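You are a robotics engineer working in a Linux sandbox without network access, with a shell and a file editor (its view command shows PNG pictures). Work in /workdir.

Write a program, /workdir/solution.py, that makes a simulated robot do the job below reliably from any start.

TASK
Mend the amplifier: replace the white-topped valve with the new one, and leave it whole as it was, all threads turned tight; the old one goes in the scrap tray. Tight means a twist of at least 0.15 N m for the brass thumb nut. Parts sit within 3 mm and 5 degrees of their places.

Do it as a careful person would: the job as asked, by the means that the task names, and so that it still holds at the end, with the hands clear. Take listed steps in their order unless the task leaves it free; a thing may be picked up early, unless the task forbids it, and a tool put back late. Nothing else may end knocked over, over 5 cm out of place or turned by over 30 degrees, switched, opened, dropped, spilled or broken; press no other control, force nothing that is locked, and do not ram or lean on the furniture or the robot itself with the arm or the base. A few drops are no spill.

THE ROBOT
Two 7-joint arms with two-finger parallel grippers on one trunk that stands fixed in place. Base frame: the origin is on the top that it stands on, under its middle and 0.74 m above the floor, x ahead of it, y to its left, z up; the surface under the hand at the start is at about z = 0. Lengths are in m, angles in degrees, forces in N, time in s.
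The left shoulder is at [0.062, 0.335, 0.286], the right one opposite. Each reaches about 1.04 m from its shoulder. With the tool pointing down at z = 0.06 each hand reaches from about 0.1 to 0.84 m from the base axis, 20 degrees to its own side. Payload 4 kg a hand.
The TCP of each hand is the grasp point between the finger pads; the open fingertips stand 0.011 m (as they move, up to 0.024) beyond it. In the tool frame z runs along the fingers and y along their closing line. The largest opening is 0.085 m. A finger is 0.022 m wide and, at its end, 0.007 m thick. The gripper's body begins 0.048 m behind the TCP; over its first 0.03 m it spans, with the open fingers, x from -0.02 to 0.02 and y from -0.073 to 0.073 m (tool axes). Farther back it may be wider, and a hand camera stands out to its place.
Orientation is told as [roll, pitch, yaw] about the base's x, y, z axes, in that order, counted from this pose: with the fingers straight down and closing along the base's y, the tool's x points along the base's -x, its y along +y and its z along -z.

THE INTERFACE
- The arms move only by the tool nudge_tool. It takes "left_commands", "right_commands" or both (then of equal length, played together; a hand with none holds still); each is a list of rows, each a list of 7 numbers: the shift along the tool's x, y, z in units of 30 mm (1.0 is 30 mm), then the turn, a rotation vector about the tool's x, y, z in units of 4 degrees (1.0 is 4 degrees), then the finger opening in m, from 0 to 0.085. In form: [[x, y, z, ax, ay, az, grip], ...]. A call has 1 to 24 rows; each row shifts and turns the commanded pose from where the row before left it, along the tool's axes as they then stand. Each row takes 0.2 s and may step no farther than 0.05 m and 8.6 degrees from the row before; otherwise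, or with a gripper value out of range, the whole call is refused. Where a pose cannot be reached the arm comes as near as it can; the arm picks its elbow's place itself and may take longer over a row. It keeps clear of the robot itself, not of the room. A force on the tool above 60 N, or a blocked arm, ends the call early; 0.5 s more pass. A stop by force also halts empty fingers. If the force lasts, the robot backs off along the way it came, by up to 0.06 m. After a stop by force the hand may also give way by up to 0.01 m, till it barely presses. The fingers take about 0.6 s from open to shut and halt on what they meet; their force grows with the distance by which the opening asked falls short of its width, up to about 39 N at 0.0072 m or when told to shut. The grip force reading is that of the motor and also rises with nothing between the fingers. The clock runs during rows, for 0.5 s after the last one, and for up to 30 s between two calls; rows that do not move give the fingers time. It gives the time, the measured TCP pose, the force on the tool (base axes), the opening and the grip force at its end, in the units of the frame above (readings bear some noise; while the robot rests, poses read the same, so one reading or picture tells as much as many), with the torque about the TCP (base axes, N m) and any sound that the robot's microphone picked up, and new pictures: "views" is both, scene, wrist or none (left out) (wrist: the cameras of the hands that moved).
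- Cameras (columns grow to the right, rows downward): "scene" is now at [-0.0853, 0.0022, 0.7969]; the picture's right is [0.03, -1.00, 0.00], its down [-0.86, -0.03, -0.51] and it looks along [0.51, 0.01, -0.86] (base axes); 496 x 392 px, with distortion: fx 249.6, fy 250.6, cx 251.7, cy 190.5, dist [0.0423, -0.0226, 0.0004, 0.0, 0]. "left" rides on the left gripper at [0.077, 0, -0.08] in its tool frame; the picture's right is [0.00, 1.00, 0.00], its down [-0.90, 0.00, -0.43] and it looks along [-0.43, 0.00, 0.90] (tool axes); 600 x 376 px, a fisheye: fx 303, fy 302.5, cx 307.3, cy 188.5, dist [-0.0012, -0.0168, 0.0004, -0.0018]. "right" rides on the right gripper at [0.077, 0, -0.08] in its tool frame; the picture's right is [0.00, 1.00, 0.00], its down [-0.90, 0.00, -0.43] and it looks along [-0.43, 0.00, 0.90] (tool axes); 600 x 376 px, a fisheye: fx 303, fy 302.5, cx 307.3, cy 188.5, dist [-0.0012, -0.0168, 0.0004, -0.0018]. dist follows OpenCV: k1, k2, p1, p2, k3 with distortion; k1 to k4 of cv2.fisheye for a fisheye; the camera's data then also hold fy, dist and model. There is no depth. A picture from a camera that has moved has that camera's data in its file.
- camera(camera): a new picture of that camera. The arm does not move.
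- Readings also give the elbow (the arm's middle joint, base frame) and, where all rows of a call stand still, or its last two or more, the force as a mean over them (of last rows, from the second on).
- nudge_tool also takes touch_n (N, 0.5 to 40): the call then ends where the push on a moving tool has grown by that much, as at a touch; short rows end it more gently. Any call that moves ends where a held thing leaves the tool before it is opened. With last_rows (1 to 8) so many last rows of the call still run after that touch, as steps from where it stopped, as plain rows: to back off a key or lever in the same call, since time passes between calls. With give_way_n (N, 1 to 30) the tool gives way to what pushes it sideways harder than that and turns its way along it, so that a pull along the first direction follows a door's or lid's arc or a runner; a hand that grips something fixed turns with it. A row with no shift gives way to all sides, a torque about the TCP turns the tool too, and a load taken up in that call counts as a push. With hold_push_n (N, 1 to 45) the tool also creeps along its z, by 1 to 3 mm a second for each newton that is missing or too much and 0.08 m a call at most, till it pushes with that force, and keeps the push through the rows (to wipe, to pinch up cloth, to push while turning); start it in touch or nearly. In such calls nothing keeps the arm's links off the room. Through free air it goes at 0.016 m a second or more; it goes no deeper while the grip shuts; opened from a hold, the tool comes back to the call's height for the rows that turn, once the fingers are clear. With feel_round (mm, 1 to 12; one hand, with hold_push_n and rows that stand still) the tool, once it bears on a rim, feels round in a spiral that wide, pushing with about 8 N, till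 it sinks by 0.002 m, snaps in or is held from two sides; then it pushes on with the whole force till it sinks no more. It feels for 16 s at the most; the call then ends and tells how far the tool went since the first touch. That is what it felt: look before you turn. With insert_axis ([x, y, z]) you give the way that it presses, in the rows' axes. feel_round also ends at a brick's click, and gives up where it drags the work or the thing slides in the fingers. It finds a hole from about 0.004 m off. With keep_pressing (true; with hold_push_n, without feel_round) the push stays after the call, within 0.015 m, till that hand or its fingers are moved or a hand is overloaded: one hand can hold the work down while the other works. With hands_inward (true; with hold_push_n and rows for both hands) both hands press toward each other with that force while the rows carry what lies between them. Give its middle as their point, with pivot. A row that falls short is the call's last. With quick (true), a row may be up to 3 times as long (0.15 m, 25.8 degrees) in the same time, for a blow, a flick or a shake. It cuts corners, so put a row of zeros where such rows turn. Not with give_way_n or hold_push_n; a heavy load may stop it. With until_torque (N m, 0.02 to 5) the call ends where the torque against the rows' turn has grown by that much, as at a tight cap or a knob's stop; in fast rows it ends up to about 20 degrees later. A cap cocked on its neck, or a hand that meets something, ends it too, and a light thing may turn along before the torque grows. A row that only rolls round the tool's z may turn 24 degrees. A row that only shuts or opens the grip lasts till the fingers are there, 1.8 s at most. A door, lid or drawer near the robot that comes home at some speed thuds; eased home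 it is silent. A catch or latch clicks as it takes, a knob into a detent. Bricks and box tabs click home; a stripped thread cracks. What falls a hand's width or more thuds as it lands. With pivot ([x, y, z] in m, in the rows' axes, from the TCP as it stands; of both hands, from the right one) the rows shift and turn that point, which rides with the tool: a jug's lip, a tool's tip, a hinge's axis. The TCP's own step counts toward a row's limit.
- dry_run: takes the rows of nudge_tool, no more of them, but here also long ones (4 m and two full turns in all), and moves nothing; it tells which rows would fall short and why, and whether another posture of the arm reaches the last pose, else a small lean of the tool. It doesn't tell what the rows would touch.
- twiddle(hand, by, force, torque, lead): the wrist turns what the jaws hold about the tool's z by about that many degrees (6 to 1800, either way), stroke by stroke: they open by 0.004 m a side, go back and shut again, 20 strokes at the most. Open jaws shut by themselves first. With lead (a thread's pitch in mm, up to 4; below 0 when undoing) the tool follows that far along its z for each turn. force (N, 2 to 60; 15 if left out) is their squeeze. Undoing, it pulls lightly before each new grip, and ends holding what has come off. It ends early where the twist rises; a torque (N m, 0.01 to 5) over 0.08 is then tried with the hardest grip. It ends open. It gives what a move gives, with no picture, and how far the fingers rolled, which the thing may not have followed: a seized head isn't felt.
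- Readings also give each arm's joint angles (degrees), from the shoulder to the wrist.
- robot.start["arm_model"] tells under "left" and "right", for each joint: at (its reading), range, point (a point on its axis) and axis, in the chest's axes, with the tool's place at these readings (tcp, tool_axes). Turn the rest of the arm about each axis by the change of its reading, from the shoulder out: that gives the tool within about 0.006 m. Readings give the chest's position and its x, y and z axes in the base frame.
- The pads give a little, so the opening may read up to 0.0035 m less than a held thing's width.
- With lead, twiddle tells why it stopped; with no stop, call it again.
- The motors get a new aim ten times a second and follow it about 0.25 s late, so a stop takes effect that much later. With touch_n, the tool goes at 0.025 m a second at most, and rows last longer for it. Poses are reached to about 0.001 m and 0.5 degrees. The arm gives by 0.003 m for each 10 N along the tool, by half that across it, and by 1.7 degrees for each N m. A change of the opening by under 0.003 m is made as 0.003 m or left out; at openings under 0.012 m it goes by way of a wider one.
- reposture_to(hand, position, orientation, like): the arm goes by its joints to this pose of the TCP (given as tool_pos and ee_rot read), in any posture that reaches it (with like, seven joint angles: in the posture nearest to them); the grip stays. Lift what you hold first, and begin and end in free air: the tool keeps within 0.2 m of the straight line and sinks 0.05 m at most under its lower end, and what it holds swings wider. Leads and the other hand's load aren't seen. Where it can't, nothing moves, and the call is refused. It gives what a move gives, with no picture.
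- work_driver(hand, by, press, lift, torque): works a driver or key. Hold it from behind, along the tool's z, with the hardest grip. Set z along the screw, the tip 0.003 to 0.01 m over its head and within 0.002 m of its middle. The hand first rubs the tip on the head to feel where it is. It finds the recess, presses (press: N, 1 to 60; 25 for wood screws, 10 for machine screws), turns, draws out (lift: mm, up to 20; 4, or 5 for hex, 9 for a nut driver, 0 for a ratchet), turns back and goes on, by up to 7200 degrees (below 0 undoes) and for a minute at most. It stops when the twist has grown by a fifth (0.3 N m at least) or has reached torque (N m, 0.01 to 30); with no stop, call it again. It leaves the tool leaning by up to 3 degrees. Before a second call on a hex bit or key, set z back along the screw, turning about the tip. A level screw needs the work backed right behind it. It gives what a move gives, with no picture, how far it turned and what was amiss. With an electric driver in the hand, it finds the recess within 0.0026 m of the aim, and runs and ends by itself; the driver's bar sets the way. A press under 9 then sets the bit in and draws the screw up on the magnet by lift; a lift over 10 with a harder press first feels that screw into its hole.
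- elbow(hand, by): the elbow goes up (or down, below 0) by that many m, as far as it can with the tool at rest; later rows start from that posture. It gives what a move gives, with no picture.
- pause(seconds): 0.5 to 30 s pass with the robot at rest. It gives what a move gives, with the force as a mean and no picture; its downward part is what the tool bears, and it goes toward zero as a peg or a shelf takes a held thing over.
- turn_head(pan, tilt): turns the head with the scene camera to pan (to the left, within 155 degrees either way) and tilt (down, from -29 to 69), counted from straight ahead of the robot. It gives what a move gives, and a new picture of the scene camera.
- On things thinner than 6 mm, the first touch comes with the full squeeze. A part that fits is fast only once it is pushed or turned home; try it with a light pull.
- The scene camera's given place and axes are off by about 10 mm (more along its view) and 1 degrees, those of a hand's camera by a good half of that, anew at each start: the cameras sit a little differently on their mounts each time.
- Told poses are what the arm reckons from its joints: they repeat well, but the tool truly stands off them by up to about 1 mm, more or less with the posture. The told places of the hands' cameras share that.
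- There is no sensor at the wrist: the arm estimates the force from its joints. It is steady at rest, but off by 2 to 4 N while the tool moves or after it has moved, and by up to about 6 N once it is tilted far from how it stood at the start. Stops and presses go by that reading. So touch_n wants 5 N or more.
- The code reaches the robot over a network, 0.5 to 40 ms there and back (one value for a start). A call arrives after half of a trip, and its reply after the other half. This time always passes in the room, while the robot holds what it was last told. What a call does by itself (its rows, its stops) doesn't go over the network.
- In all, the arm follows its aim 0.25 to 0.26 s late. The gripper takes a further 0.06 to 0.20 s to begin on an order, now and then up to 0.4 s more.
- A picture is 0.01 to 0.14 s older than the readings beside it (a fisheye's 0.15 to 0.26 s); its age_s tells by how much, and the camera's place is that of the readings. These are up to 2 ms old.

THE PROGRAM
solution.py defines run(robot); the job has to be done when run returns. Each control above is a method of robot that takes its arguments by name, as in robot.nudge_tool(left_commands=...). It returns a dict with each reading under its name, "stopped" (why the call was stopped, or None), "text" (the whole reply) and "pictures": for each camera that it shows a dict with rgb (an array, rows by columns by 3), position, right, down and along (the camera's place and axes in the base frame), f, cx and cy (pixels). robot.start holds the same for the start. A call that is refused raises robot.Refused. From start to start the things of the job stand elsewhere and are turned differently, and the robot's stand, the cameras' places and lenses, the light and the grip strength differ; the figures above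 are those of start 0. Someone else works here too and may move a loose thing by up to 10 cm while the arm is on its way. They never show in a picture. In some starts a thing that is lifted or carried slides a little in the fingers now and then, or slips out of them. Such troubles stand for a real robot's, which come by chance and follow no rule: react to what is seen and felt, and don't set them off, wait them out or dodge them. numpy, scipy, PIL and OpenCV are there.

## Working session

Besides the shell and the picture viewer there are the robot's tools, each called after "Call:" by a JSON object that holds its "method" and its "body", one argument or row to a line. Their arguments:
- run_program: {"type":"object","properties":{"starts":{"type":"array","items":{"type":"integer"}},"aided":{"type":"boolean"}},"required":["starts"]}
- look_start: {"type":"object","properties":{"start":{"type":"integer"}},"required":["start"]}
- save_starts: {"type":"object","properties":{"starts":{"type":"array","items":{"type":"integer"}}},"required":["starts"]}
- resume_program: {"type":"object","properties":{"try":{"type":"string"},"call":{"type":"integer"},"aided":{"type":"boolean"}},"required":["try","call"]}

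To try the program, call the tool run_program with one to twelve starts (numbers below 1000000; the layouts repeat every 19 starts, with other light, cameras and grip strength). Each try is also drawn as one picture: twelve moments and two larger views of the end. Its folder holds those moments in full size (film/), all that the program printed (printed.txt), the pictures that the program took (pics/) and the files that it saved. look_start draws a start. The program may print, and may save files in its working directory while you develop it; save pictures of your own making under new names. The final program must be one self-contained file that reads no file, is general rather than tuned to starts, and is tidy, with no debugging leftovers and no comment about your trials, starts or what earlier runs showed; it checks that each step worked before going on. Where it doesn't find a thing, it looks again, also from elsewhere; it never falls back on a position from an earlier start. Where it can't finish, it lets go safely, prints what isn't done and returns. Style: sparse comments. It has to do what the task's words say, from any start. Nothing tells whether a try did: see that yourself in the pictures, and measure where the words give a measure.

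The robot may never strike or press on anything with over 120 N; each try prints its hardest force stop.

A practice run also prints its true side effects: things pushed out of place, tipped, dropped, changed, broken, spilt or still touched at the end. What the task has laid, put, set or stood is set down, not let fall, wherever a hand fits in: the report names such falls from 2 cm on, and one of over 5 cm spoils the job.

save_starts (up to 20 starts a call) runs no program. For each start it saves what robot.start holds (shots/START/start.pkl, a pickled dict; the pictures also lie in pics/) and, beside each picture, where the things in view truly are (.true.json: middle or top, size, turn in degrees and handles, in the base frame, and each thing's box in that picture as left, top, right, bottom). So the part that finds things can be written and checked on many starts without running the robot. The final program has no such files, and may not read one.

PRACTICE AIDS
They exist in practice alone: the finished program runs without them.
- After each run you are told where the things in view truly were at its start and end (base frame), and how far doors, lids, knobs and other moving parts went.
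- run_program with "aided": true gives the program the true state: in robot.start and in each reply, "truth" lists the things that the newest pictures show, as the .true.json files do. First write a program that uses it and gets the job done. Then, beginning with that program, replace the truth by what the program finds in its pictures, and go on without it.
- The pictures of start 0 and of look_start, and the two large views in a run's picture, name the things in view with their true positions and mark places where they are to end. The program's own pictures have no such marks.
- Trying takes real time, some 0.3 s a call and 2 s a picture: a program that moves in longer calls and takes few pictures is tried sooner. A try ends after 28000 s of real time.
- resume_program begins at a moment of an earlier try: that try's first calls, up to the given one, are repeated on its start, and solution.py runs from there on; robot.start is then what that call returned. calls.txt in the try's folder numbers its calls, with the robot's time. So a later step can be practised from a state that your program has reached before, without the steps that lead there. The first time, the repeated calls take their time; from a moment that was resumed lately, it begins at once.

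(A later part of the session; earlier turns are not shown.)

```bash
cd /workdir && sed -n 420,842p dev/job.py
```

```text
            arm.grip, rolled = arm.gap, abs(reply['fingers rolled'])
            self.nut_out = max(self.nut_out - rolled / 360, 0)
            rose, before = 'rose' in (reply['stopped'] or ''), rose
            if rose and before and rolled < 45:
                break
        else:
            raise Trouble('the nut did not come tight')
        note('nut out', self.nut_out)
        self.nut_out = 0.0
        arm.shut(NUT_WIDTH)
        arm.spin(20, step=2)
        arm.open(NUT_OPENING)
        arm.back_off(0.04)
        nut = self.nut_on_stud(self.sight_amplifier(arm))
        require(nut and nut.p[2] < CAGE_TOP + 0.0032, 'the nut is not down on the cage')

    def refit_nut(self):
        for _ in range(6):
            if self.holder or 'cage' in self.loose:
                self.remove_nut()
            require('cage' not in self.loose or self.attempt(self.refit_cage), 'the cage is not on the amplifier')
            self.take_nut()
            arm = self.holder
            if 'cage' not in self.loose and np.linalg.norm(arm.load.thing.p - NUT_GRIP * UP) < 0.0015:
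                if self.start_nut(arm):
                    return self.tighten(arm)
                self.turn_over(arm)
        raise Trouble('the thread does not take the nut')

    # ---- the cage

    def across(self, arm):
        """The upright hand, in the amplifier's frame, that closes from front to back and is easier on the wrist."""
        p = self.amp.at([0, 0, CAGE_TOP])
        return min((rot(UP, yaw) @ DOWN for yaw in (90, -90)), key=lambda R: abs(arm.chain.posture(p, self.amp.R @ R)[0][6]))

    def seated_cage(self):
        return new_cage(self.amp.at([0, 0, CHASSIS_TOP]), self.amp.yaw)

    def top_grasp(self, cage):
        """The left hand's pose on the middle of the lid, or None unless the cage stands upright and free."""
        if cage.R[2, 2] < 0.9999 or clearance(cage.at(lattice(CAGE.vertices, 0.01)), self.obstacles('cage')) < -0.005:
            return None
        turns = [cage.R @ rot(UP, yaw) @ DOWN for yaw in (90, -90)]
        options = [(angle_between(R, self.amp.R @ self.across(self.left)) / 100, cage.at(CAGE_GRIP * UP), R, CAGE_WIDTH, CAGE_OPENING)
                   for R in turns]
        return self.best_pose('cage', [self.left], options)[0]

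    def cage_release(self, arm, held, turn, width):
        """How the hand, so turned, best sets the cage on its stand: upright if it can, or else on end, a quarter turn short."""
        options = []
        for rest in Rot.create_group('O').as_matrix():
            place = tumbled_cage(self.stand + np.abs(rest[2]) @ CAGE_HALF * UP, self.board.R @ rest)
            R = place.R @ held.R.T
            cost = (0 if rest[2, 2] > 0.5 else 5 if abs(rest[2, 1]) > 0.5 else 10) + 3 * abs(rest[0, 2])
            if R[2, 2] < -0.2 and abs(rest[0, 1]) < 0.5:
                options.append((cost + 2 * (1 + R[2, 2]) + angle_between(turn, R) / 100, place.p - R @ held.p, R, min(width + 0.018, WIDE)))
        return self.best_pose('cage', [arm], options)

    def righting_grasp(self, cage):
        """The grasp on an edge or a corner, across the cage's width or its height, that brings it nearest to upright."""
        def onward(arm, p, R, width, _):
            return self.cage_release(arm, cage.relative(p, R), R, width)[1]

        options = []
        for closing, width, shy in ((X, CAGE_WIDTH, 0.0105), (UP, CAGE_HEIGHT, 0.003)):
            sides = [side for side in box(*[(-1, 0, 1)] * 3) if side @ closing == 0 and side @ side > closing[2]]
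            for side, sign, angle in itertools.product(sides, (1, -1), range(0, 360, 15)):
                R = cage.R @ rot(closing, angle) @ axes(Y, sign * np.cross(closing, Y))
                p = cage.middle + cage.R @ (side * (CAGE_HALF - 0.009)) - shy * R[:, 2]
                if R[2, 2] < -0.4 and unit(cage.R @ side) @ R[:, 2] < -0.65:
                    options.append((2 * (1 + R[2, 2]) + abs(side[1]) + 2 * closing[2], p, R, width, WIDE))
        grasp, cost = self.best_pose('cage', self.link.arms, options, onward)
        note('righting', cost, grasp and (grasp[0].side, grasp[1], grasp[2][:, 2], grasp[3]))
        require(grasp, 'no way was found to take the cage')
        return grasp

    def stand_cage(self):
        """Sets the cage down anew till it stands upright and free; returns the grasp on its lid."""
        for _ in range(7):
            if self.holder:
                self.put_aside(self.use(self.holder))
            cage = self.search(self.use(self.left), 'cage')
            grasp = self.top_grasp(cage)
            if grasp:
                return grasp
            arm, p, R, width, opening = self.righting_grasp(cage)
            self.reach_for(self.use(arm), p, R, opening, 0.06, 'cage', 0.27)
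            arm.take('cage', cage, width)
            del self.loose['cage']
            studs = np.vstack([thing.at(lattice(part, 0.01)) for thing in self.supports()[1:4] for part in thing.above(PLATE_TOP).bulk])
            arm.move(p + 0.09 * (cage.R[:, 2] if cage.R[2, 2] > 0.3 and clearance(studs, [cage]) < -0.008 else UP), step=0.008, within=0.02)
        raise Trouble('the cage could not be stood upright')

    def remove_cage(self):
        if 'cage' not in self.loose and not self.holder:
            arm = self.use(self.left)
            self.stand = self.free_spot(arm, (CAGE_WIDTH, CAGE_LENGTH), 0.09, (1, -1))
            views, cage = self.sight_amplifier(arm), self.seated_cage()
            require(is_seated(views, cage), 'the cage was not found on the amplifier')
            self.reach_for(arm, cage.at(CAGE_GRIP * UP), self.amp.R @ self.across(arm), CAGE_OPENING, 0.05, 'cage')
            arm.take('cage', cage, CAGE_WIDTH)
            arm.back_off(0.02, 0.005)
            arm.back_off(0.09, 0.012)
        self.stand_cage()

    def refit_cage(self):
        grasp, arm = self.stand_cage(), self.left
        self.sight_amplifier(arm)
        for socket in SOCKETS:
            if self.link.unseated > 0:
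                self.press_home(arm, socket)
        self.pick_up('cage', *grasp)
        arm.back_off(0.02, 0.005)
        arm.back_off(0.09, 0.012)
        p, R = self.amp.at([0, 0, CHASSIS_TOP + CAGE_GRIP]), self.amp.R @ self.across(arm)
        arm.cross(p + 0.11 * UP, R, 0.255, within=0.001)
        view = arm.look()
        note('amp still', borne_out([view], self.amp))
        require(borne_out([view], self.amp) > 0.1, 'the amplifier is not where it was')
        require(not arm.feel(p + 0.025 * UP, 0.005), 'the cage does not go over the valves')
        arm.arrive(p + 0.025 * UP, R, 0.0006)
        arm.feel(p - 0.006 * UP)
        if arm.p[2] > p[2] + 0.003:
            arm.wait(2, hold_push_n=10, feel_round=4)
            arm.feel(np.r_[arm.p[:2], p[2] - 0.006])
        require(arm.p[2] < p[2] + 0.01, 'the cage does not sit down')
        self.loose['cage'] = arm.carried
        arm.open(CAGE_OPENING)
        arm.back_off(0.06)
        require(is_seated(self.sight_amplifier(arm), self.seated_cage()), 'the cage is not in its place')
        del self.loose['cage']

    # ---- passing a valve between the hands

    def meeting(self, top):
        """The valve where the hands pass it, its x axis toward the hand that has its base."""
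        toward_top = np.sign(top.chain.shoulder[1]) * Y
        R = axes(UP + 0.36 * toward_top, -toward_top)
        return new_valve(VALVE_MEETING - BASE_GRIP * R[:, 2], R)

    def glass_grasp(self, top, wrist):
        valve = self.meeting(top)
        p = valve.at([0, 0, GLASS_GRIP])
        return p, top.rolled(p, axes(-valve.R[:, 2], X), wrist)

    def inspect(self, top):
        """Shows the valve in the top hand to the other hand's camera from four sides; tells if its key was seen."""
        viewer, held = self.other(top), top.load.thing
        side = 1 if top.q[6] > 0 else -1
        top.cross(*self.glass_grasp(top, 135 * side), 0.26)
        p, R = base_grasp(self.meeting(top))
        viewer.open(PASSING_OPENING)
        viewer.cross(p - 0.05 * R[:, 2], R, min(0.26, viewer.aim_p[2]))
        camera, views = Camera(viewer.camera.gain, np.repeat([0.0007, 0.004], 3)), []
        for wrist in side * np.array([135, 45, -45, -135]):
            if views:
                top.travel(*self.glass_grasp(top, wrist))
            views.append(viewer.look().seen_from(top.p, top.R, camera))
        held.solids, held.free = [RAISED_BASE, SPIGOT], [0, 1, 2, 3, 4]
        support = fit(views, [held], (20, 12, 6, 3, 2.5), camera)
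        key = line_angle(views, held, KEY_STRIPE, 45)
        note('held', held.p, held.R[:, 2], held.yaw, key, list(support.values()), top.carried.middle)
        require(support[RAISED_BASE] > 60, 'the valve in the hand was not seen well')
        if key is not None:
            held.R = held.R @ rot(UP, key)
        return key is not None

    def pass_down(self, top):
        receiver, valve = self.other(top), top.carried
        valve = new_valve(valve.p, axes(valve.R[:, 2], self.meeting(top).R[:, 0]))
        p, R = base_grasp(valve)
        receiver.move(p - 0.04 * R[:, 2], R, within=0.001)
        require(not receiver.feel(p, 0.005), 'the hands met')
        receiver.take(top.load.name, valve, BASE_WIDTH)
        top.open(PASSING_OPENING)
        top.back_off(0.015)

    def pass_up(self, giver, turn):
        """The top hand takes the valve by its glass, with its x axis as near to turn's as the valve allows."""
        top, valve = self.other(giver), giver.carried
        p, R = valve.at([0, 0, GLASS_GRIP]), axes(-valve.R[:, 2], turn[:, 0])
        top.travel(p + (top.aim_p - p) @ R[:, 2] * R[:, 2], R, 0.001)
        require(not top.feel(p, 0.005), 'the hands met')
        top.take(giver.load.name, valve, GLASS_WIDTH)
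        giver.open(PASSING_OPENING)
        giver.back_off(0.05)

    def hold_level(self):
        """Passes a valve that hangs by its top to the other hand; returns the hand that holds it from the side."""
        top = self.holder
        if by_top(top.load):
            self.inspect(top)
            self.pass_down(top)
            top.back_off(0.045)
        return self.use(self.holder)

    def lying_grasp(self, name, valve, arms):
        """The best way for one of the arms to take the lying valve: by its base, ready to be passed on, or else anyhow."""
        options = []
        for base, along, way in ((0, BASE_GRIP, -1), (4, BASE_GRIP, 1), (4.5, 0.053, -1), (4.5, 0.053, 1)):
            straight = axes(-axes(valve.R[:, 2], UP)[:, 0], way * valve.R[:, 2])
            width, pitches = BASE_WIDTH if along == BASE_GRIP else GLASS_WIDTH, range(-30, 31 if base else 19, 6)
            for roll, pitch, depth in itertools.product(range(-30, 31, 6), pitches, (0.013, 0.016, 0.019)):
                R = straight @ rot(X, roll) @ rot(Y, pitch)
                cost = base + (abs(roll) + 0.7 * abs(pitch)) / 30 + 100 * (depth - GRIP_DEPTH)
                options.append((cost, valve.at(along * UP) - depth * R[:, 2], R, width, VALVE_OPENING))
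        grasp = self.best_pose(name, arms, options)[0]
        require(grasp, f'no way was found to take the {name}')
        return grasp[:4]

    def take_lying_valve(self, name):
        valve = self.search(self.scout(), name)
        arm, p, R, _ = self.lying_grasp(name, valve, self.link.arms)
        self.use(arm).open(VALVE_OPENING)
        arm.cross(p - 0.07 * R[:, 2], arm.leaned(p - 0.07 * R[:, 2], R), within=0.01)
        before, valve = valve, self.spot(name, [arm.look()], valve.middle)
        require(valve, f'the {name} is not where it was')
        self.loose[name] = valve
        note('valve', valve.middle, heading(valve.R[:, 2]))
        require(apart(valve.p, before.p) < 0.03, f'the {name} is not where it was')
        arm, p, R, width = self.lying_grasp(name, valve, [arm])
        require(angle_between(R, arm.R) < 60, f'the {name} is not as it was')
        arm.move(p - 0.04 * R[:, 2], R, within=0.001)
        require(not arm.feel(p, 0.004), f'the fingers met something beside the {name}')
        arm.take(name, new_valve(valve.p, axes(valve.R[:, 2], -R[:, 2])), width)
        del self.loose[name]
        arm.back_off(0.04, 0.012)

    # ---- the valves

    def seat(self, socket):
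        return new_valve(self.amp.at(socket + VALVE_SEAT * UP), self.amp.R @ rot(UP, 180))

    def stands(self, views, socket):
        """Whether a valve stands in the socket: it then hides the red chassis behind it."""
        behind = see_through(views, self.seat(socket).at(lathe((0.06, 0.008), (0.07, 0.008))))
        note('red behind', behind)
        return behind < 0.08

    def take_valve(self, name, views):
        """Draws it from the socket if the left hand's views show it there, or else picks it up where it lies."""
        if not views or not self.stands(views, self.socket):
            return self.take_lying_valve(name)
        arm, valve = self.left, self.seat(self.socket)
        self.reach_for(arm, valve.at([0, 0, GLASS_GRIP]), self.amp.R @ self.across(arm), VALVE_OPENING, 0.07, name)
        arm.take(name, valve, GLASS_WIDTH)
        self.loose.pop(name, None)
        arm.back_off(0.02, 0.003)
        arm.back_off(0.11)

    def take_old_valve(self):
        views = self.sight_amplifier(self.use(self.left))
        if self.socket is None:
            sockets = sorted(SOCKETS, key=lambda s: top_level(views, self.seat(s)))
            plain, white = (top_level(views, self.seat(socket)) for socket in sockets)
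            note('domes', plain, white, sockets[1])
            require(white > 1.5 * plain, 'neither valve has a white top')
            self.socket = sockets[1]
        self.take_valve('old valve', views)

    def scrap_old_valve(self):
        if 'old valve' in self.loose:
            arm = self.scout()
            tray = self.search(arm, 'tray')
            if holds_valve(arm.look(), tray):
                del self.loose['old valve']
                return
        if not self.holder:
            self.take_old_valve()
        arm = self.hold_level()
        tray = self.search(arm, 'tray')
        place = self.lying_place(arm, tray.at([0, 0, TRAY_FLOOR + BASE_WIDTH / 2]), tray.R[:, 1])
        require(self.touch_down(arm, *arm.placing(place), 0.24), 'something is in the way of the old valve')
        require(still_there(arm.look(), tray, 0.012), 'the tray is not where it was')
        self.let_lie(arm, BASE_WIDTH + 0.008)
        arm.back_off(0.02)
        require(holds_valve(arm.look(), tray), 'the old valve does not lie in the tray')
        del self.loose['old valve']

    def present(self, giver):
        top = self.other(giver)
        giver.cross(*giver.placing(self.meeting(top)), 0.24)
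        p, R = self.glass_grasp(top, 135)
        top.open(PASSING_OPENING)
        top.cross(p - 0.05 * R[:, 2], R, 0.3)
        self.pass_up(giver, R)

    def line_up_key(self, top):
        """Takes the valve anew till its key will face the socket's with the fingers clear of the stud."""
        wanted = heading(self.across(top).T @ -X)
        for _ in range(5):
            off = wrap(top.load.thing.yaw - wanted) if self.inspect(top) else 50
            note('off', off)
            if abs(off) < 25 and top.load.thing.R[2, 2] < -0.99:
                self.other(top).back_off(0.07, 0.03)
                return
            p, R = self.glass_grasp(top, -off / 2 * top.chain.roll_sign)
            top.travel(p, R)
            self.pass_down(top)
            self.pass_up(self.other(top), R @ rot(UP, off))
        raise Trouble('the key of the new valve could not be lined up')

    def insert(self, arm):
        self.sight_amplifier(arm)
        p, R = arm.placing(self.seat(self.socket))
        arm.cross(p + 0.115 * UP, R, within=0.001)
        self.tried_socket = True
        require(not arm.feel(p + 0.025 * UP, 0.005), 'the new valve met something above the socket')
        arm.arrive(p + 0.025 * UP, R, 0.0006)
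        unseated = self.link.unseated
        arm.feel(p - 0.004 * UP, 0.0015, 6)
        if arm.p[2] > p[2] + 0.0085:
            arm.wait(2, hold_push_n=8, feel_round=4)
        require(arm.p[2] < p[2] + 0.0085, 'the pins do not go into the socket')
        for force in (25, 32):
            if self.link.unseated >= unseated or force == 25:
                arm.wait(10, hold_push_n=force)
        require(self.link.unseated < unseated, 'the new valve does not snap home')
        arm.open(VALVE_OPENING)
        arm.back_off(0.07)

    def key_error(self, arm):
        """By how much the seated valve's stripe misses the mark of its socket, as seen from the front."""
        valve = self.seat(self.socket)
        p = valve.at([0.06, 0, 0.17 - VALVE_SEAT])
        arm.cross(p, arm.leaned(p, self.amp.R @ DOWN), 0.2, within=0.01)
        views = [arm.look()]
        stripe, mark = line_angle(views, valve, KEY_STRIPE, 25), line_angle(views, valve, SOCKET_MARK, 25)
        note('key error', stripe, mark)
        require(stripe is not None and abs(stripe) < 25, 'the stripe of the new valve is not at the front')
        return stripe - (1.18 * mark if mark is not None and abs(mark) < 10 else 0)

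    def press_home(self, arm, socket, turn=0.0):
        p, R = self.seat(socket).at([0, 0, GLASS_GRIP]), self.amp.R @ self.across(arm)
        self.reach_for(arm, p, rot(UP, turn / 2) @ R, VALVE_OPENING, 0.05, 'valve')
        arm.shut(GLASS_WIDTH)
        arm.line(p, rot(UP, -turn / 2) @ R)
        arm.wait(8, hold_push_n=22)
        arm.open(VALVE_OPENING)
        arm.back_off(0.07)

    def square_new_valve(self):
        """The socket leaves the key some play: the valve is turned within it till the marks are in line."""
        arm = self.scout()
        for _ in range(3):
            error = self.key_error(arm)
            if abs(error) < 2.5:
                return
            self.press_home(arm, self.socket, error)
        raise Trouble('the new valve does not stay in line with its mark')

    def fit_new_valve(self):
        for _ in range(2):
            if self.holder and not by_top(self.holder.load):
                self.put_aside(self.holder)
            if not self.holder:
                self.take_valve('new valve', self.tried_socket and self.sight_amplifier(self.use(self.left)))
            if by_base(self.holder.load):
                self.present(self.holder)
        require(by_top(self.holder.load), 'the new valve could not be taken by its base')
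        self.line_up_key(self.holder)
        self.insert(self.use(self.holder))

    # ---- getting out of trouble

    def recover(self):
        """Frees both hands from whatever they are at, keeping hold of what comes along."""
        for arm in self.link.arms:
            arm.sync()
            if arm.load and not arm.holding:
                self.loose[arm.load.name], arm.load = arm.carried, None
        for arm in sorted(self.link.arms, key=lambda arm: arm.holding):
            if arm.parked or arm.holding and not arm.feel(arm.aim_p - 0.03 * arm.aim_R[:, 2], 0.003, 12):
                continue
            if arm.grip == 0 and arm.gap > 0.005:
                arm.open(min(arm.gap + 0.012, WIDE))
            arm.line(arm.aim_p - 0.05 * arm.aim_R[:, 2], step=0.015)
            arm.open(max(arm.grip, VALVE_OPENING))

    def attempt(self, step):
        for tried in range(ATTEMPTS):
            try:
                if tried:
                    self.recover()
                step()
                return True
            except (Trouble, ValueError, cv2.error) as trouble:
                print(f'{step.__name__}: {trouble}')
                note('TROUBLE', trouble)
        return False

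    def let_go(self):
        self.recover()
        if self.holder:
            self.put_aside(self.holder)
        for arm in self.link.arms:
            arm.park()

    def lower_and_let_go(self):
        self.recover()
        arm = self.holder
        if arm:
            arm.feel(np.r_[arm.p[:2], 0], 0.005)
            arm.open(arm.gap + 0.012)
            arm.back_off(0.06)

    def withdraw(self):
        self.scout().rise(0.3)


def run(robot):
    job = Job(robot)
    steps = [job.survey, job.remove_nut, job.remove_cage, job.scrap_old_valve, job.fit_new_valve, job.square_new_valve,
             job.refit_cage, job.refit_nut, job.withdraw]
    while steps and job.attempt(steps[0]):
        steps.pop(0)
    if steps:
        if not job.attempt(job.let_go):
            job.attempt(job.lower_and_let_go)
        print('Not done:', ', '.join(step.__name__.replace('_', ' ') for step in steps))
    else:
        print('Done.')
```

```bash
cd /workdir && cat dev/arm.py && cat dev/wrap.py
```

```text
# ---------------------------------------------------------------- arms

DOWN = np.diag([-1.0, 1.0, -1.0])
WIDE = 0.085
HAND_LENGTH, UPPER_ARM, FOREARM = 0.3095, 0.4208, 0.3143
READY, PARKED = [50, -3, 0, 108, 0, 75], [20, -28, 0, 48, 0, 105]

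Load = namedtuple('Load', 'name thing width')


class Trouble(Exception):
    pass


def require(condition, complaint):
    if not condition:
        raise Trouble(complaint)


def turn_between(A, B):
    return Rot.from_matrix(A.T @ B).as_rotvec(degrees=True)


def angle_between(A, B):
    return np.linalg.norm(turn_between(A, B))


class Chain:
    def __init__(self, model, origin, chest_axes):
        chest = np.array(chest_axes).T
        self.at, self.limit = np.array(model['at']), np.array(model['range'])
        self.point = np.array(model['point']) @ chest.T + origin
        self.axis = unit(np.array(model['axis']) @ chest.T)
        self.tcp, self.tool = chest @ model['tcp'] + origin, chest @ np.array(model['tool_axes']).T
        self.shoulder = self.point[1]
        self.roll_sign = np.sign(self.axis[6] @ self.tool[:, 2])

    def forward(self, q):
        R, t, points, directions = np.eye(3), np.zeros(3), [], []
        turns = Rot.from_rotvec(self.axis * np.radians(q - self.at)[:, None]).as_matrix()
        for p, a, T in zip(self.point, self.axis, turns):
            points.append(R @ p + t)
            directions.append(R @ a)
            R, t = R @ T, t + R @ (p - T @ p)
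        return R @ self.tcp + t, R @ self.tool, np.array(points), np.array(directions)

    def posture(self, p, R):
        """The elbow-up joint angles nearest to the pose, and their ease: below 0 out of reach, 1 well within it."""
        w = p - HAND_LENGTH * R[:, 2] - self.shoulder
        span = np.linalg.norm(w)
        d = np.clip(span, 0.26, 0.722)
        lean = np.arccos(w[2] / span) - np.arccos((UPPER_ARM**2 + d * d - FOREARM**2) / (2 * UPPER_ARM * d))
        bend = np.pi - np.arccos((UPPER_ARM**2 + FOREARM**2 - d * d) / (2 * UPPER_ARM * FOREARM))
        q = np.array([heading(w) * np.sign(self.axis[0, 2]), np.degrees(lean), 0, np.degrees(bend), 0, 0, 0])
        _, straight, _, a = self.forward(q)
        B = np.column_stack([a[4], a[5], np.cross(a[4], a[5])])
        q[4:] = Rot.from_matrix(B.T @ R @ straight.T @ B).as_euler('XYX', degrees=True) * [1, 1, np.sign(a[4] @ a[6])]
        return q, min(1, (0.722 - span) / 0.04, (span - 0.26) / 0.04, (150 - abs(q[4])) / 30,
                      (q[5] - 8) / 15, (113 - q[5]) / 15, (168 - abs(q[6])) / 35)


class Link:
    def __init__(self, robot):
        self.robot, self.state = robot, dict(robot.start)
        self.unseated = 0
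        self.arms = Arm(self, 'left'), Arm(self, 'right')
        self.posts = [Post(np.zeros(3), 0.04)] + [Post(arm.chain.point[0], 0.06) for arm in self.arms]

    def away(self, p):
        """The place nearest to p where a hand can turn freely beside the robot's posts."""
        for post in self.posts:
            p = p + unit((p - post.p) * [1, 1, 0]) * max(0.11 - post.distance(p[None])[0], 0)
        return p

    def call(self, name, **arguments):
        try:
            reply = getattr(self.robot, name)(**arguments)
        except self.robot.Refused as refusal:
            raise Trouble(f'{name} was refused: {refusal}') from None
        self.state.update(reply)
        heard = ' '.join(line for line in reply['text'].splitlines() if line.startswith('heard'))
        self.unseated += heard.count('pop') - heard.count('snap')
        for arm in self.arms:
            if arm.load and not arm.holding:
                raise Trouble(f'the {arm.load.name} slipped out of the {arm.side} hand')
        return reply


class Arm:
    def __init__(self, link, side):
        start = link.state
        self.link, self.side, self.camera = link, side, Camera()
        self.chain = Chain(start['arm_model'][side], np.array(start['chest position']), start['chest axes'])
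        self.grip, self.load = WIDE, None
        self.sync()

    def read(self, name):
        return np.array(self.link.state[f'{self.side}_{name}'])

    @property
    def p(self):
        return self.read('tool_pos')

    @property
    def R(self):
        return Rot.from_euler('xyz', self.read('ee_rot'), degrees=True).as_matrix() @ DOWN

    @property
    def q(self):
        return self.read('joint angles')

    @property
    def gap(self):
        return float(self.read('finger_gap'))

    @property
    def parked(self):
        return self.p[2] > 0.6

    @property
    def holding(self):
        return self.load is not None and self.gap > self.load.width - 0.008

    @property
    def carried(self):
        return self.load.thing.carried(self.p, self.R)

    def placing(self, place):
        """The hand's pose with its load at that place."""
        R = place.R @ self.load.thing.R.T
        return place.p - R @ self.load.thing.p, R

    def sync(self):
        self.aim_p, self.aim_R = self.p, self.R

    def ease(self, p, R):
        return self.chain.posture(p, R)[1]

    def rolled(self, p, R, wrist):
        """R rolled about the fingers so that the last joint stands at this angle."""
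        return R @ rot(UP, (wrist - self.chain.posture(p, R)[0][6]) * self.chain.roll_sign)

    def leaned(self, p, R):
        """R leaned toward or away from the shoulder by as little as brings p within reach."""
        across = unit(np.cross(p - self.chain.shoulder, UP))
        options = [rot(across, sign * deg) @ R for deg in range(0, 45, 4) for sign in (1, -1)]
        return next((T for T in options if self.ease(p, T) > 0.2), R)

    def upright(self, p, wrist=0.0):
        return self.rolled(p, self.leaned(p, self.rolled(p, DOWN, 0.0)), wrist)

    def follow(self, poses, **options):
        """Runs the tool through the poses; returns why it stopped, or None."""
        for first in range(0, len(poses), 24):
            rows = []
            for p, R in poses[first:first + 24]:
                step = np.r_[self.aim_R.T @ (p - self.aim_p) / 0.03, turn_between(self.aim_R, R) / 4, self.grip]
                rows.append(step.tolist())
                self.aim_p, self.aim_R = p, R
            stopped = self.link.call('nudge_tool', **{f'{self.side}_commands': rows}, **options)['stopped']
            if stopped or 'hold_push_n' in options:
                self.sync()
            if stopped:
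                return stopped
        return None

    def line(self, p, R=None, step=0.04, **options):
        turn = turn_between(self.aim_R, self.aim_R if R is None else R)
        n = int(max(np.linalg.norm(p - self.aim_p) / step, np.linalg.norm(turn) / 8.4)) + 1
        shares = np.arange(1, n + 1) / n
        return self.follow([(self.aim_p + s * (p - self.aim_p), self.aim_R @ rot(turn, s)) for s in shares], **options)

    def arrive(self, p, R, within):
        for _ in range(3):
            if np.linalg.norm(self.p - p) < within and angle_between(self.R, R) < 600 * within:
                return
            self.sync()
            if self.line(p, R):
                break
        if np.linalg.norm(self.p - p) > within + 0.002 or angle_between(self.R, R) > 600 * within + 1:
            self.sync()
            raise Trouble(f'the {self.side} hand did not get where it was sent')

    def move(self, p, R=None, step=0.04, within=0.003):
        R = self.aim_R if R is None else R
        stopped = self.line(p, R, step)
        require(not stopped, stopped)
        self.arrive(p, R, within)

    def path(self, p, R):
        """Poses along the straight line to p, turning the way that the wrist joints allow."""
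        start, goal = self.chain.posture(self.aim_p, self.aim_R)[0], self.chain.posture(p, R)[0]
        start[4:] = self.q[4:] + wrap(start[4:] - self.q[4:])
        turns = [self.chain.forward(q)[1] for q in np.linspace(start, goal, 21)]
        fastest = 20 * max(angle_between(A, B) for A, B in zip(turns, turns[1:]))
        n = int(max(np.linalg.norm(p - self.aim_p) / 0.04, fastest / 7.8)) + 1
        places, postures = np.linspace(self.aim_p, p, n + 1)[1:], np.linspace(start, goal, n + 1)[1:]
        return [(at, self.chain.forward(q)[1]) for at, q in zip(places, postures)]

    def travel(self, p, R, within=0.003):
        stopped = self.follow(self.path(p, R))
        require(not stopped, stopped)
        self.arrive(p, R, within)

    def swing(self, joints, wrist):
        """Goes by the joints into the posture."""
        q = np.r_[joints, np.clip(wrist, -150, 150)]
        p, R = self.chain.forward(q)[:2]
        angles = Rot.from_matrix(R @ DOWN).as_euler('xyz', degrees=True)
        stopped = self.link.call('reposture_to', hand=self.side, position=p.tolist(), orientation=angles.tolist(),
                                 like=q.tolist())['stopped']
        self.sync()
        require(not stopped, stopped)

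    def rise(self, z):
        """Goes up to no less than z, and out from beside a post."""
        above = np.r_[self.aim_p[:2], max(z, self.aim_p[2])]
        for p in (above, self.link.away(above)):
            if np.linalg.norm(p - self.aim_p) > 0.004:
                self.move(p, self.leaned(p, self.aim_R), step=0.025, within=0.015)

    def cross(self, p, R, z=0.21, within=0.003):
        """Goes up, over at no less than z, and down to the pose."""
        above = np.r_[p[:2], max(z, p[2])]
        clear = self.link.away(above)
        goal = self.chain.posture(clear + 0.04 * UP, self.leaned(clear + 0.04 * UP, R))[0]
        if self.parked:
            self.swing(READY, self.q[6] + np.clip(goal[6] - self.q[6], -60, 60))
        self.rise(z)
        twisted = abs(self.q[2]) > 60 and all(arm is self or arm.parked for arm in self.link.arms)
        if twisted or min(self.ease(*pose) for pose in self.path(clear, self.leaned(clear, R))) < 0:
            self.rise(z + 0.04)
            try:
                self.swing(goal[:6], goal[6])
            except Trouble:
                self.rise(0.3)
                self.swing(READY, self.q[6])
        for stage, onward in ((clear, above), (above, p)):
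            if np.linalg.norm(stage - onward) > 0.001:
                self.travel(stage, self.leaned(stage, R), within=0.02)
        self.travel(p, R, within)

    def park(self):
        if not self.parked:
            self.rise(0.26)
            self.swing(READY, self.q[6])
            self.swing(PARKED, self.q[6])

    def wait(self, rows=1, **options):
        return self.follow([(self.aim_p, self.aim_R)] * rows, **options)

    def spin(self, deg, advance=0.0, step=11.7, **options):
        n = int(abs(deg) / step) + 1
        p, R = self.aim_p, self.aim_R
        return self.follow([(p + s * advance * R[:, 2], R @ rot(UP, s * deg)) for s in np.arange(1, n + 1) / n], **options)

    def feel(self, p, step=0.002, force=7):
        """Goes toward p till something is touched, and tells whether it was."""
        for attempt in range(5):
            before = self.p
            if not self.line(p, step=step, touch_n=force):
                return False
            if attempt and np.linalg.norm(self.p - before) < 0.0015:
                break
        return True

    def open(self, gap):
        self.load = None
        if self.grip != gap:
            self.grip = gap
            self.wait()

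    def shut(self, width):
        self.grip = 0.0
        self.wait()
        require(abs(self.gap - width) < 0.002, f'the {self.side} hand shut to {self.gap:.4f} m instead of {width} m')

    def take(self, name, thing, width):
        """Shuts on the thing, which the jaws centre and square up between them."""
        self.shut(width)
        held = thing.relative(self.p, self.R)
        middle = held.middle * [1, 0, 1]
        if abs(held.R[1, 2]) < 0.7:
            held.R = axes(held.R[:, 2] * [1, 0, 1], held.R[:, 0])
        held.p += middle - held.middle
        self.load = Load(name, held, width)

    def back_off(self, by, step=0.015):
        self.move(self.aim_p - by * self.aim_R[:, 2], step=step, within=0.01)

    def picture(self):
        self.link.call('pause', seconds=0.5)
        return View(self.link.call('camera', camera=self.side)['pictures'][self.side], self.camera)

    def look(self):
        view = self.picture()
        view.hide_hand(self.p, self.R, self.gap)
        return view.without([self.carried]) if self.load else view


# ======== dev wrapper
import pickle as _pk, sys as _sys, os as _os, time as _time, traceback as _tb
np.set_printoptions(precision=4, suppress=True, linewidth=200)
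_log = open('log.txt', 'w', buffering=1)
def note(*a): print(*a, file=_log)
_F = lambda v, k=1, d=1: '[' + ','.join(f'{x * k:.{d}f}' for x in v) + ']'
class _Rec:
    def __init__(s, robot, replay=None, upto=0):
        s.robot, s.Refused, s.n, s.seen = robot, robot.Refused, 0, {}
        s.tape = []
        if replay:
            with open(replay, 'rb') as f:
                try:
                    while len(s.tape) <= upto: s.tape.append(_pk.load(f))
                except EOFError: pass
        s.start = s.tape[0] if s.tape else robot.start
        s.out = open('tape.pkl', 'wb'); _pk.dump(s.start, s.out)
        s.truth(s.start)
    def truth(s, r):
        for t in r.get('truth') or []:
            if 'centre' not in t or 'leaflet' in t['name']: continue
            name = t['name']
            if name == 'valve' and 'good' in s.seen and np.linalg.norm(np.subtract(t['centre'], s.seen['good'][0])) < 0.012: name = 'good'
            elif name == 'valve' and 'good' not in s.seen and t['centre'][2] > 0.08: name = 'good'
            v = (t['centre'], t['yaw'], t['tilt'])
            if s.seen.get(name) != v: note('        T', name, _F(v[0], 1000, 0), v[1], v[2])
            s.seen[name] = v
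    def __getattr__(s, name):
        def call(**kw):
            if name != 'dry_run': s.n += 1
            if s.n < len(s.tape) and name != 'dry_run':
                old, _, r = s.tape[s.n]
                if old != name: raise SystemExit(f'replay: call {s.n} is {name}, tape has {old}')
            else:
                r = getattr(s.robot, name)(**kw)
            if name == 'dry_run': return r
            _pk.dump((name, kw, r), s.out); s.out.flush()
            side = kw.get('hand') or kw.get('camera') or ('left' if 'left_commands' in kw else 'right')
            f = _sys._getframe(1); path = []
            while f:
                if f.f_code.co_name not in ('call', 'follow', 'line', 'run', '_run', '<module>', '<lambda>', 'attempt') and f.f_code.co_filename == call.__code__.co_filename: path.append(f.f_code.co_name)
                f = f.f_back
            opts = {k: (_F(v, 1, 0) if k == 'like' else v) for k, v in kw.items() if 'commands' not in k and k not in ('hand', 'camera', 'position', 'orientation')}
            rows = len(kw.get(side + '_commands', []))
            line = f'{s.n} {r.get("clock", "")} {".".join(path[::-1][-4:])} {side[0].upper()}{rows or ""} {opts or ""}'
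            if name != 'camera' and side + '_tool_pos' in r:
                g = lambda k: r[side + '_' + k]
                extra = [x for x in r['text'].split('\n') if not x.startswith(('left_', 'right_', 'chest', 'head', 'clock', 'hardest')) and 'joints allow' not in x]
                line += f' {_F(g("tool_pos"), 1000)} {_F(g("ee_rot"))} F{_F(g("ft_force"))} g{g("finger_gap") * 1000:.1f} q{_F(g("joint angles"), 1, 0)} ' + ' | '.join(extra)
            note(line); s.truth(r)
            return r
        return call
_run = run
def run(robot):
    rec = _Rec(robot, *globals().get('REPLAY', ()))
    try: globals().get('experiment', _run)(rec)
    except Exception:
        note(_tb.format_exc()); print(_tb.format_exc()[-300:])
    note('cpu', _time.process_time())
def restored(robot, name):
    d = _pk.load(open(f'/workdir/dev/snaps/{name}.pkl', 'rb')); job = Job(robot)
    def thing(kind, pose):
        t = {'nut': lambda: new_nut(pose[0]), 'cage': lambda: new_cage(pose[0], 0), 'tray': lambda: new_tray(pose[0], 0), 'board': lambda: new_board(pose[0], 0),
             'amp': lambda: new_amplifier(pose[0], 0)}.get(kind, lambda: new_valve(*pose))()
        t.p, t.R = pose[0].copy(), pose[1].copy()
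        return t
    job.board, job.amp = thing('board', d['board']), thing('amp', d['amp'])
    job.__dict__.update(d['plain']); job.loose = {k: thing(k, v) for k, v in d['loose'].items()}
    for arm, (mount, gain, load) in zip(job.link.arms, d['arms']):
        arm.camera.mount, arm.camera.gain, arm.grip = mount, gain, 0.0 if load else round(arm.gap, 3)
        arm.load = load and Load(load[0], thing(load[0], load[1]), load[2])
    return job
def next_case():
    q = open('/workdir/dev/cases.txt').read().split('\n'); open('/workdir/dev/cases.txt', 'w').write('\n'.join(q[1:]))
    print('case', q[0]); return eval(q[0])
```

```bash
cd /workdir && sed -n 1,360p dev/see.py
```

```text
import copy
import functools
import itertools
from collections import namedtuple

import cv2
import numpy as np
from scipy.spatial.transform import Rotation as Rot

X, Y, UP = np.eye(3)
RANDOM = np.random.default_rng(0)


# ---------------------------------------------------------------- geometry

def unit(v):
    return v / np.linalg.norm(v, axis=-1, keepdims=True)


def rot(axis, deg):
    return Rot.from_rotvec(np.asarray(axis, float) * np.radians(deg)).as_matrix()


def wrap(deg, period=360.0):
    return (deg + period / 2) % period - period / 2


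def apart(a, b):
    return np.linalg.norm((a - b)[:2])


def heading(v):
    return np.degrees(np.arctan2(v[1], v[0]))


def axes(z, x):
    """The rotation with the given z axis whose x axis is nearest to x."""
    z = unit(np.asarray(z, float))
    y = unit(np.cross(z, x))
    return np.column_stack([np.cross(y, z), y, z])


def box(xs, ys, zs):
    return np.array([[x, y, z] for x in xs for y in ys for z in zs])


def lathe(*rings):
    a = np.linspace(0, 2 * np.pi, 36, endpoint=False)
    return np.vstack([np.column_stack([r * np.cos(a), r * np.sin(a), np.full_like(a, h)]) for h, r in rings])


def lattice(corners, step):
    low, high = corners.min(0), corners.max(0)
    return box(*(np.linspace(a, b, int(np.ceil((b - a) / step)) + 1) for a, b in zip(low, high)))


def finger_boxes(gap):
    half = gap / 2
    tip = 0.011 + 0.013 * np.sqrt(min(1.0, max(0.085 - gap, 0.0) / 0.053))
    spans = ((0.011, 0.008, tip, tip - 0.012), (0.011, 0.015, tip - 0.012, tip - 0.04), (0.02, 0.014, tip - 0.04, -0.06),
             (0.014, 0.031, tip - 0.04, tip - 0.06), (0.014, min(0.042, 0.073 - half), tip - 0.06, -0.06))
    return [box((-w, w), (s * half, s * (half + t)), (a, b)) for s in (-1, 1) for w, t, a, b in spans]


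PALM = box((-0.02, 0.02), (-0.06, 0.06), (-0.048, -0.078))


# ---------------------------------------------------------------- colours

def ramp(x, zero, one):
    return np.clip((x - zero) / (one - zero), 0, 1)


def light(c):
    return c.mean(-1)


def ratio(c, a, b):
    return np.log((c[..., a] + 8) / (c[..., b] + 8))


def is_board(c):
    return ramp(ratio(c, 2, 0), 0.0, 0.12) * ramp(light(c), 190, 160)


def is_wood(c):
    return ramp(ratio(c, 1, 2), 0.14, 0.22) * ramp(light(c), 45, 65)


def is_red(c):
    return ramp(ratio(c, 0, 1), 0.22, 0.35) * ramp(ratio(c, 1, 2), 0.3, 0.2)


def is_brass(c):
    glare = ramp(c[..., :2].min(-1), 240, 250)
    return np.maximum(ramp(ratio(c, 1, 2), 0.38, 0.52) * ramp(c[..., 0], 25, 45), glare)


def is_brass_or_white(c):
    return np.maximum(is_brass(c), ramp(light(c), 200, 220))


def is_part(c):
    return (1 - is_board(c)) * (1 - is_wood(c)) * (1 - is_red(c))


def is_ground(c):
    return 1 - is_part(c)


def is_dark(c):
    return is_part(c) * ramp(light(c), 110, 80)


def is_grey(c):
    return is_part(c) * ramp(light(c), 150, 125)


def is_lit(c):
    return ramp(light(c), 60, 80)


def is_anything(c):
    return np.ones(c.shape[:-1])


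# ---------------------------------------------------------------- pictures

def sample(image, uv):
    flat = np.ascontiguousarray(uv.reshape(-1, 2), np.float32)
    n = len(flat)
    out = cv2.remap(image, np.resize(flat, (n // 1000 + 1, 1000, 2)), None, cv2.INTER_LINEAR)
    return out.reshape(-1, *image.shape[2:])[:n].reshape(*uv.shape[:-1], *image.shape[2:])


class Camera:
    """What is learnt of a camera: its offset from the told pose, and its colour balance."""

    def __init__(self, gain=np.ones(3, np.float32), spread=0.006):
        self.mount, self.gain, self.spread = np.zeros(6), gain, spread


class View:
    def __init__(self, picture, camera):
        self.camera, self.raw = camera, picture['rgb'].astype(np.float32)
        self.told_R = np.column_stack([picture[k] for k in ('right', 'down', 'along')])
        self.told_t = np.array(picture['position'])
        self.f = np.array([picture['f'], picture.get('fy', picture['f'])])
        self.c = np.array([picture['cx'], picture['cy']])
        self.dist, self.fisheye = np.array(picture['dist']), picture.get('model') == 'fisheye'
        rows, columns = np.indices(self.raw.shape[:2])
        lens = np.hypot(columns - self.c[0], rows - self.c[1]) < self.f[0] * (1.05 if self.fisheye else 2.0)
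        self.open = cv2.erode(lens.astype(np.uint8), np.ones((5, 5)), borderValue=0)

    @property
    def t(self):
        return self.told_t + self.told_R @ self.camera.mount[:3]

    @property
    def R(self):
        return self.told_R @ Rot.from_rotvec(self.camera.mount[3:]).as_matrix()

    def project(self, points):
        q = (points - self.t) @ self.R
        r = np.maximum(np.hypot(q[..., 0], q[..., 1]), 1e-9)
        angle, k = np.arctan2(r, q[..., 2]), self.dist
        if self.fisheye:
            a = np.minimum(angle, 1.4) ** 2
            bent = angle * (1 + a * (k[0] + a * (k[1] + a * (k[2] + a * k[3]))))
        else:
            slope = np.tan(np.minimum(angle, 1.2))
            a = np.minimum(slope, 1.3) ** 2
            bent = slope * (1 + a * (k[0] + a * (k[1] + a * k[4])))
        return q[..., :2] * (bent / r)[..., None] * self.f + self.c

    def colour(self, uv):
        raw = sample(self.raw, uv)
        return raw * np.maximum(self.camera.gain, ramp(raw[..., 1:2], 200, 248))

    def shows(self, uv):
        return sample(self.open, uv) > 0

    def hide(self, points):
        ahead = points[unit(points - self.t) @ self.R[:, 2] > 0.15]
        if len(ahead):
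            hull = cv2.convexHull(np.round(self.project(ahead)).astype(np.int32))
            cv2.fillConvexPoly(self.open, hull, 0)
            cv2.polylines(self.open, [hull], True, 0, 5)

    def seen_from(self, p, R, camera):
        """The same picture told in the frame (p, R), with another camera's unknowns."""
        view = copy.copy(self)
        view.told_t, view.told_R, view.camera = (self.t - p) @ R, R.T @ self.R, camera
        return view

    def without(self, things):
        view = copy.copy(self)
        view.open = self.open.copy()
        for thing in things:
            for part in thing.bulk:
                view.hide(thing.at(lattice(part, 0.025)))
        return view

    def hide_hand(self, p, R, gap):
        for part in finger_boxes(gap) + [PALM]:
            self.hide(p + lattice(part, 0.015) @ R.T)


def plan(views, likeness, centre, radius, cell):
    """Points of the level plane round centre, how like this the views show each, and whether any shows it."""
    s = np.arange(-radius, radius + cell / 2, cell)
    grid = centre + np.stack(np.meshgrid(s, s, [0.0], indexing='ij'), -1)[:, :, 0]
    uvs = [(view, view.project(grid)) for view in views]
    shown = sum(view.shows(uv) for view, uv in uvs)
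    like = sum(likeness(view.colour(uv)) * view.shows(uv) for view, uv in uvs) / np.maximum(shown, 1)
    return grid, like.astype(np.float32), (shown > 0).astype(np.float32)


def locate(views, likeness, centre, radius, core, size, cell=0.002, step=10):
    """The best place and yaw for an oblong that is like this over its core and unlike it beyond its size."""
    reach = np.hypot(*size) / 2 + 0.012
    grid, like, shown = plan(views, likeness, centre, radius + reach, cell)
    near = np.linalg.norm(grid - centre, axis=-1) <= radius
    s = np.arange(-int(reach / cell), int(reach / cell) + 1) * cell
    best = -1.0, centre, 0.0
    for yaw in np.arange(-90, 90, step):
        uv = np.abs(np.stack(np.meshgrid(s, s, indexing='ij'), -1) @ rot(UP, yaw)[:2, :2])
        inner = np.all(uv <= np.array(core) / 2, -1)
        ring = np.all(uv <= np.array(size) / 2 + 0.012, -1) & np.any(uv > np.array(size) / 2, -1)
        inside, outside = (cv2.filter2D(like, -1, k / k.sum()) / np.maximum(cv2.filter2D(shown, -1, k / k.sum()), least)
                           for k, least in ((inner, 0.75), (ring, 0.3)))
        score = near * (inside - outside)
        at = np.unravel_index(np.argmax(score), score.shape)
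        if score[at] > best[0]:
            best = score[at], grid[at], yaw
    return best


# ---------------------------------------------------------------- outline fitting

def plain_tone(c):
    return c @ np.array([[1 / 3, 1, 0.5], [1 / 3, 0, -1], [1 / 3, -1, 0.5]], np.float32)


def shadeless_tone(c):
    return np.stack([light(c), 80 * ratio(c, 0, 2)], -1)


def brass_tone(c):
    return np.stack([light(c), 60 * ratio(c, 1, 2)], -1)


class Solid:
    """A convex shape, with the tests for the colours just inside and just outside its outline."""

    def __init__(self, vertices, inner, outer, spacing, contrast=15, tone=plain_tone):
        self.vertices, self.spacing = vertices, spacing
        self.inner, self.outer, self.contrast, self.tone = inner, outer, contrast, tone

    def outline(self, eye):
        q = self.vertices - eye
        flat = q @ axes(q.mean(0), [0.6, 0.7, 0.01])
        flat = flat[:, :2] / np.maximum(flat[:, 2:], 1e-3)
        ring = self.vertices[cv2.convexHull(1000 * flat.astype(np.float32), returnPoints=False)[:, 0]]
        steps = np.roll(ring, -1, 0) - ring
        ends = np.cumsum(np.linalg.norm(steps, axis=1))
        s = np.arange(self.spacing / 2, ends[-1], self.spacing)
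        i = np.searchsorted(ends, s)
        along = unit(steps[i])
        return ring[i] + steps[i] - along * (ends[i] - s)[:, None], along


class Thing:
    """A pose, with solids to see it by, boxes to keep clear of, and the ways in which a fit may move it."""

    def __init__(self, solids, p, R, free=(0, 1, 5), bulk=()):
        self.solids, self.p, self.R, self.free, self.bulk = solids, np.array(p, float), R, list(free), bulk

    def at(self, local):
        return self.p + np.asarray(local) @ self.R.T

    def carried(self, p, R):
        return Thing(self.solids, p + R @ self.p, R @ self.R, self.free, self.bulk)

    def relative(self, p, R):
        return self.carried(-p @ R, R.T)

    def above(self, z):
        """What of an upright thing is higher than z."""
        cut = [-np.inf, -np.inf, z - self.p[2]]
        return Thing([], self.p, self.R, bulk=[np.maximum(part, cut) for part in self.bulk if part[:, 2].max() > cut[2]])

    def distance(self, points):
        local = (points - self.p) @ self.R
        out = np.array([np.maximum(b.min(0) - local, local - b.max(0)) for b in self.bulk])
        return (np.linalg.norm(np.maximum(out, 0), axis=-1) + np.minimum(out.max(-1), 0)).min(0)

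    @property
    def middle(self):
        return self.at(self.bulk[0].mean(0))

    @property
    def yaw(self):
        return heading(self.R[:, 0])


class Post(Thing):
    """An upright part of the robot, from whose axis a hand has to keep that far."""

    def __init__(self, foot, keep_off):
        super().__init__([], np.r_[foot[:2], 0], np.eye(3), bulk=[box((-0.042, 0.042), (-0.042, 0.042), (0, 0.34))])
        self.keep_off = keep_off

    def distance(self, points):
        return np.linalg.norm((points - self.p)[:, :2], axis=1) - self.keep_off


SCALE = np.array([0.001] * 3 + [0.01] * 3)
CLOSE = 0.06


def edges(view, thing, solid, reach):
    """Outline points of the solid, with the picture's edges within reach of them and the normals there."""
    local, along = solid.outline((view.t - thing.p) @ thing.R)
    uv = view.project(thing.at(local))
    tangent = unit(view.project(thing.at(local + 1e-4 * along)) - uv)
    normal = tangent[:, ::-1] * [1, -1]
    s = np.arange(-reach - 3, reach + 3.1, 0.5)
    strip = uv[:, None] + normal[:, None] * s[:, None]
    c = sum(view.colour(strip + k * tangent[:, None]) for k in (-1, 0, 1)) / 3
    tone = solid.tone(c)
    step = np.linalg.norm(tone[:, 3:-7] + tone[:, 4:-6] - tone[:, 6:-4] - tone[:, 7:-3], axis=-1) / 2
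    a, b, d = step[:, :-2], step[:, 1:-1], step[:, 2:]
    fitting = (solid.inner(c[:, 1:-11]) > 0.5) & (solid.outer(c[:, 11:-1]) > 0.5) & view.shows(strip[:, 6:-6])
    strength = b * fitting * (b >= a) * (b >= d)
    best = np.arange(len(uv)), np.argmax(strength, 1)
    shift = s[6 + best[1]] + 0.25 * (d - a)[best] / np.maximum((2 * b - a - d)[best], 1e-3)
    ok = strength[best] > solid.contrast
    return local[ok], (uv + normal * shift[:, None])[ok], normal[ok]


def fit(views, things, reaches=(8, 4, 2.5, 2.5), camera=None):
    """Moves the things, and the camera if given, onto the edges; returns how many edge points bear out each solid."""
    def misses(step):
        rest = step
        for t, (p, R) in zip(things, poses):
            d = np.zeros(6)
            d[t.free], rest = rest[:len(t.free)] * SCALE[t.free], rest[len(t.free):]
            t.p, t.R = p + d[:3], Rot.from_rotvec(d[3:]).as_matrix() @ R
        if camera:
            camera.mount = mount + rest * SCALE
        gaps = [np.sum((v.project(t.at(local)) - found) * normal, 1) for v, t, _, local, found, normal in marks]
        return np.concatenate(gaps + ([camera.mount / camera.spread] if camera else []))

    count = sum(len(t.free) for t in things) + 6 * bool(camera)
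    for reach in reaches:
        marks = [(v, t, s, *edges(v, t, s, reach)) for v in views for t in things for s in t.solids]
        poses, mount = [(t.p, t.R) for t in things], camera and camera.mount
        n = sum(len(mark[3]) for mark in marks)
        miss, step = misses(np.zeros(count)), np.zeros(count)
```

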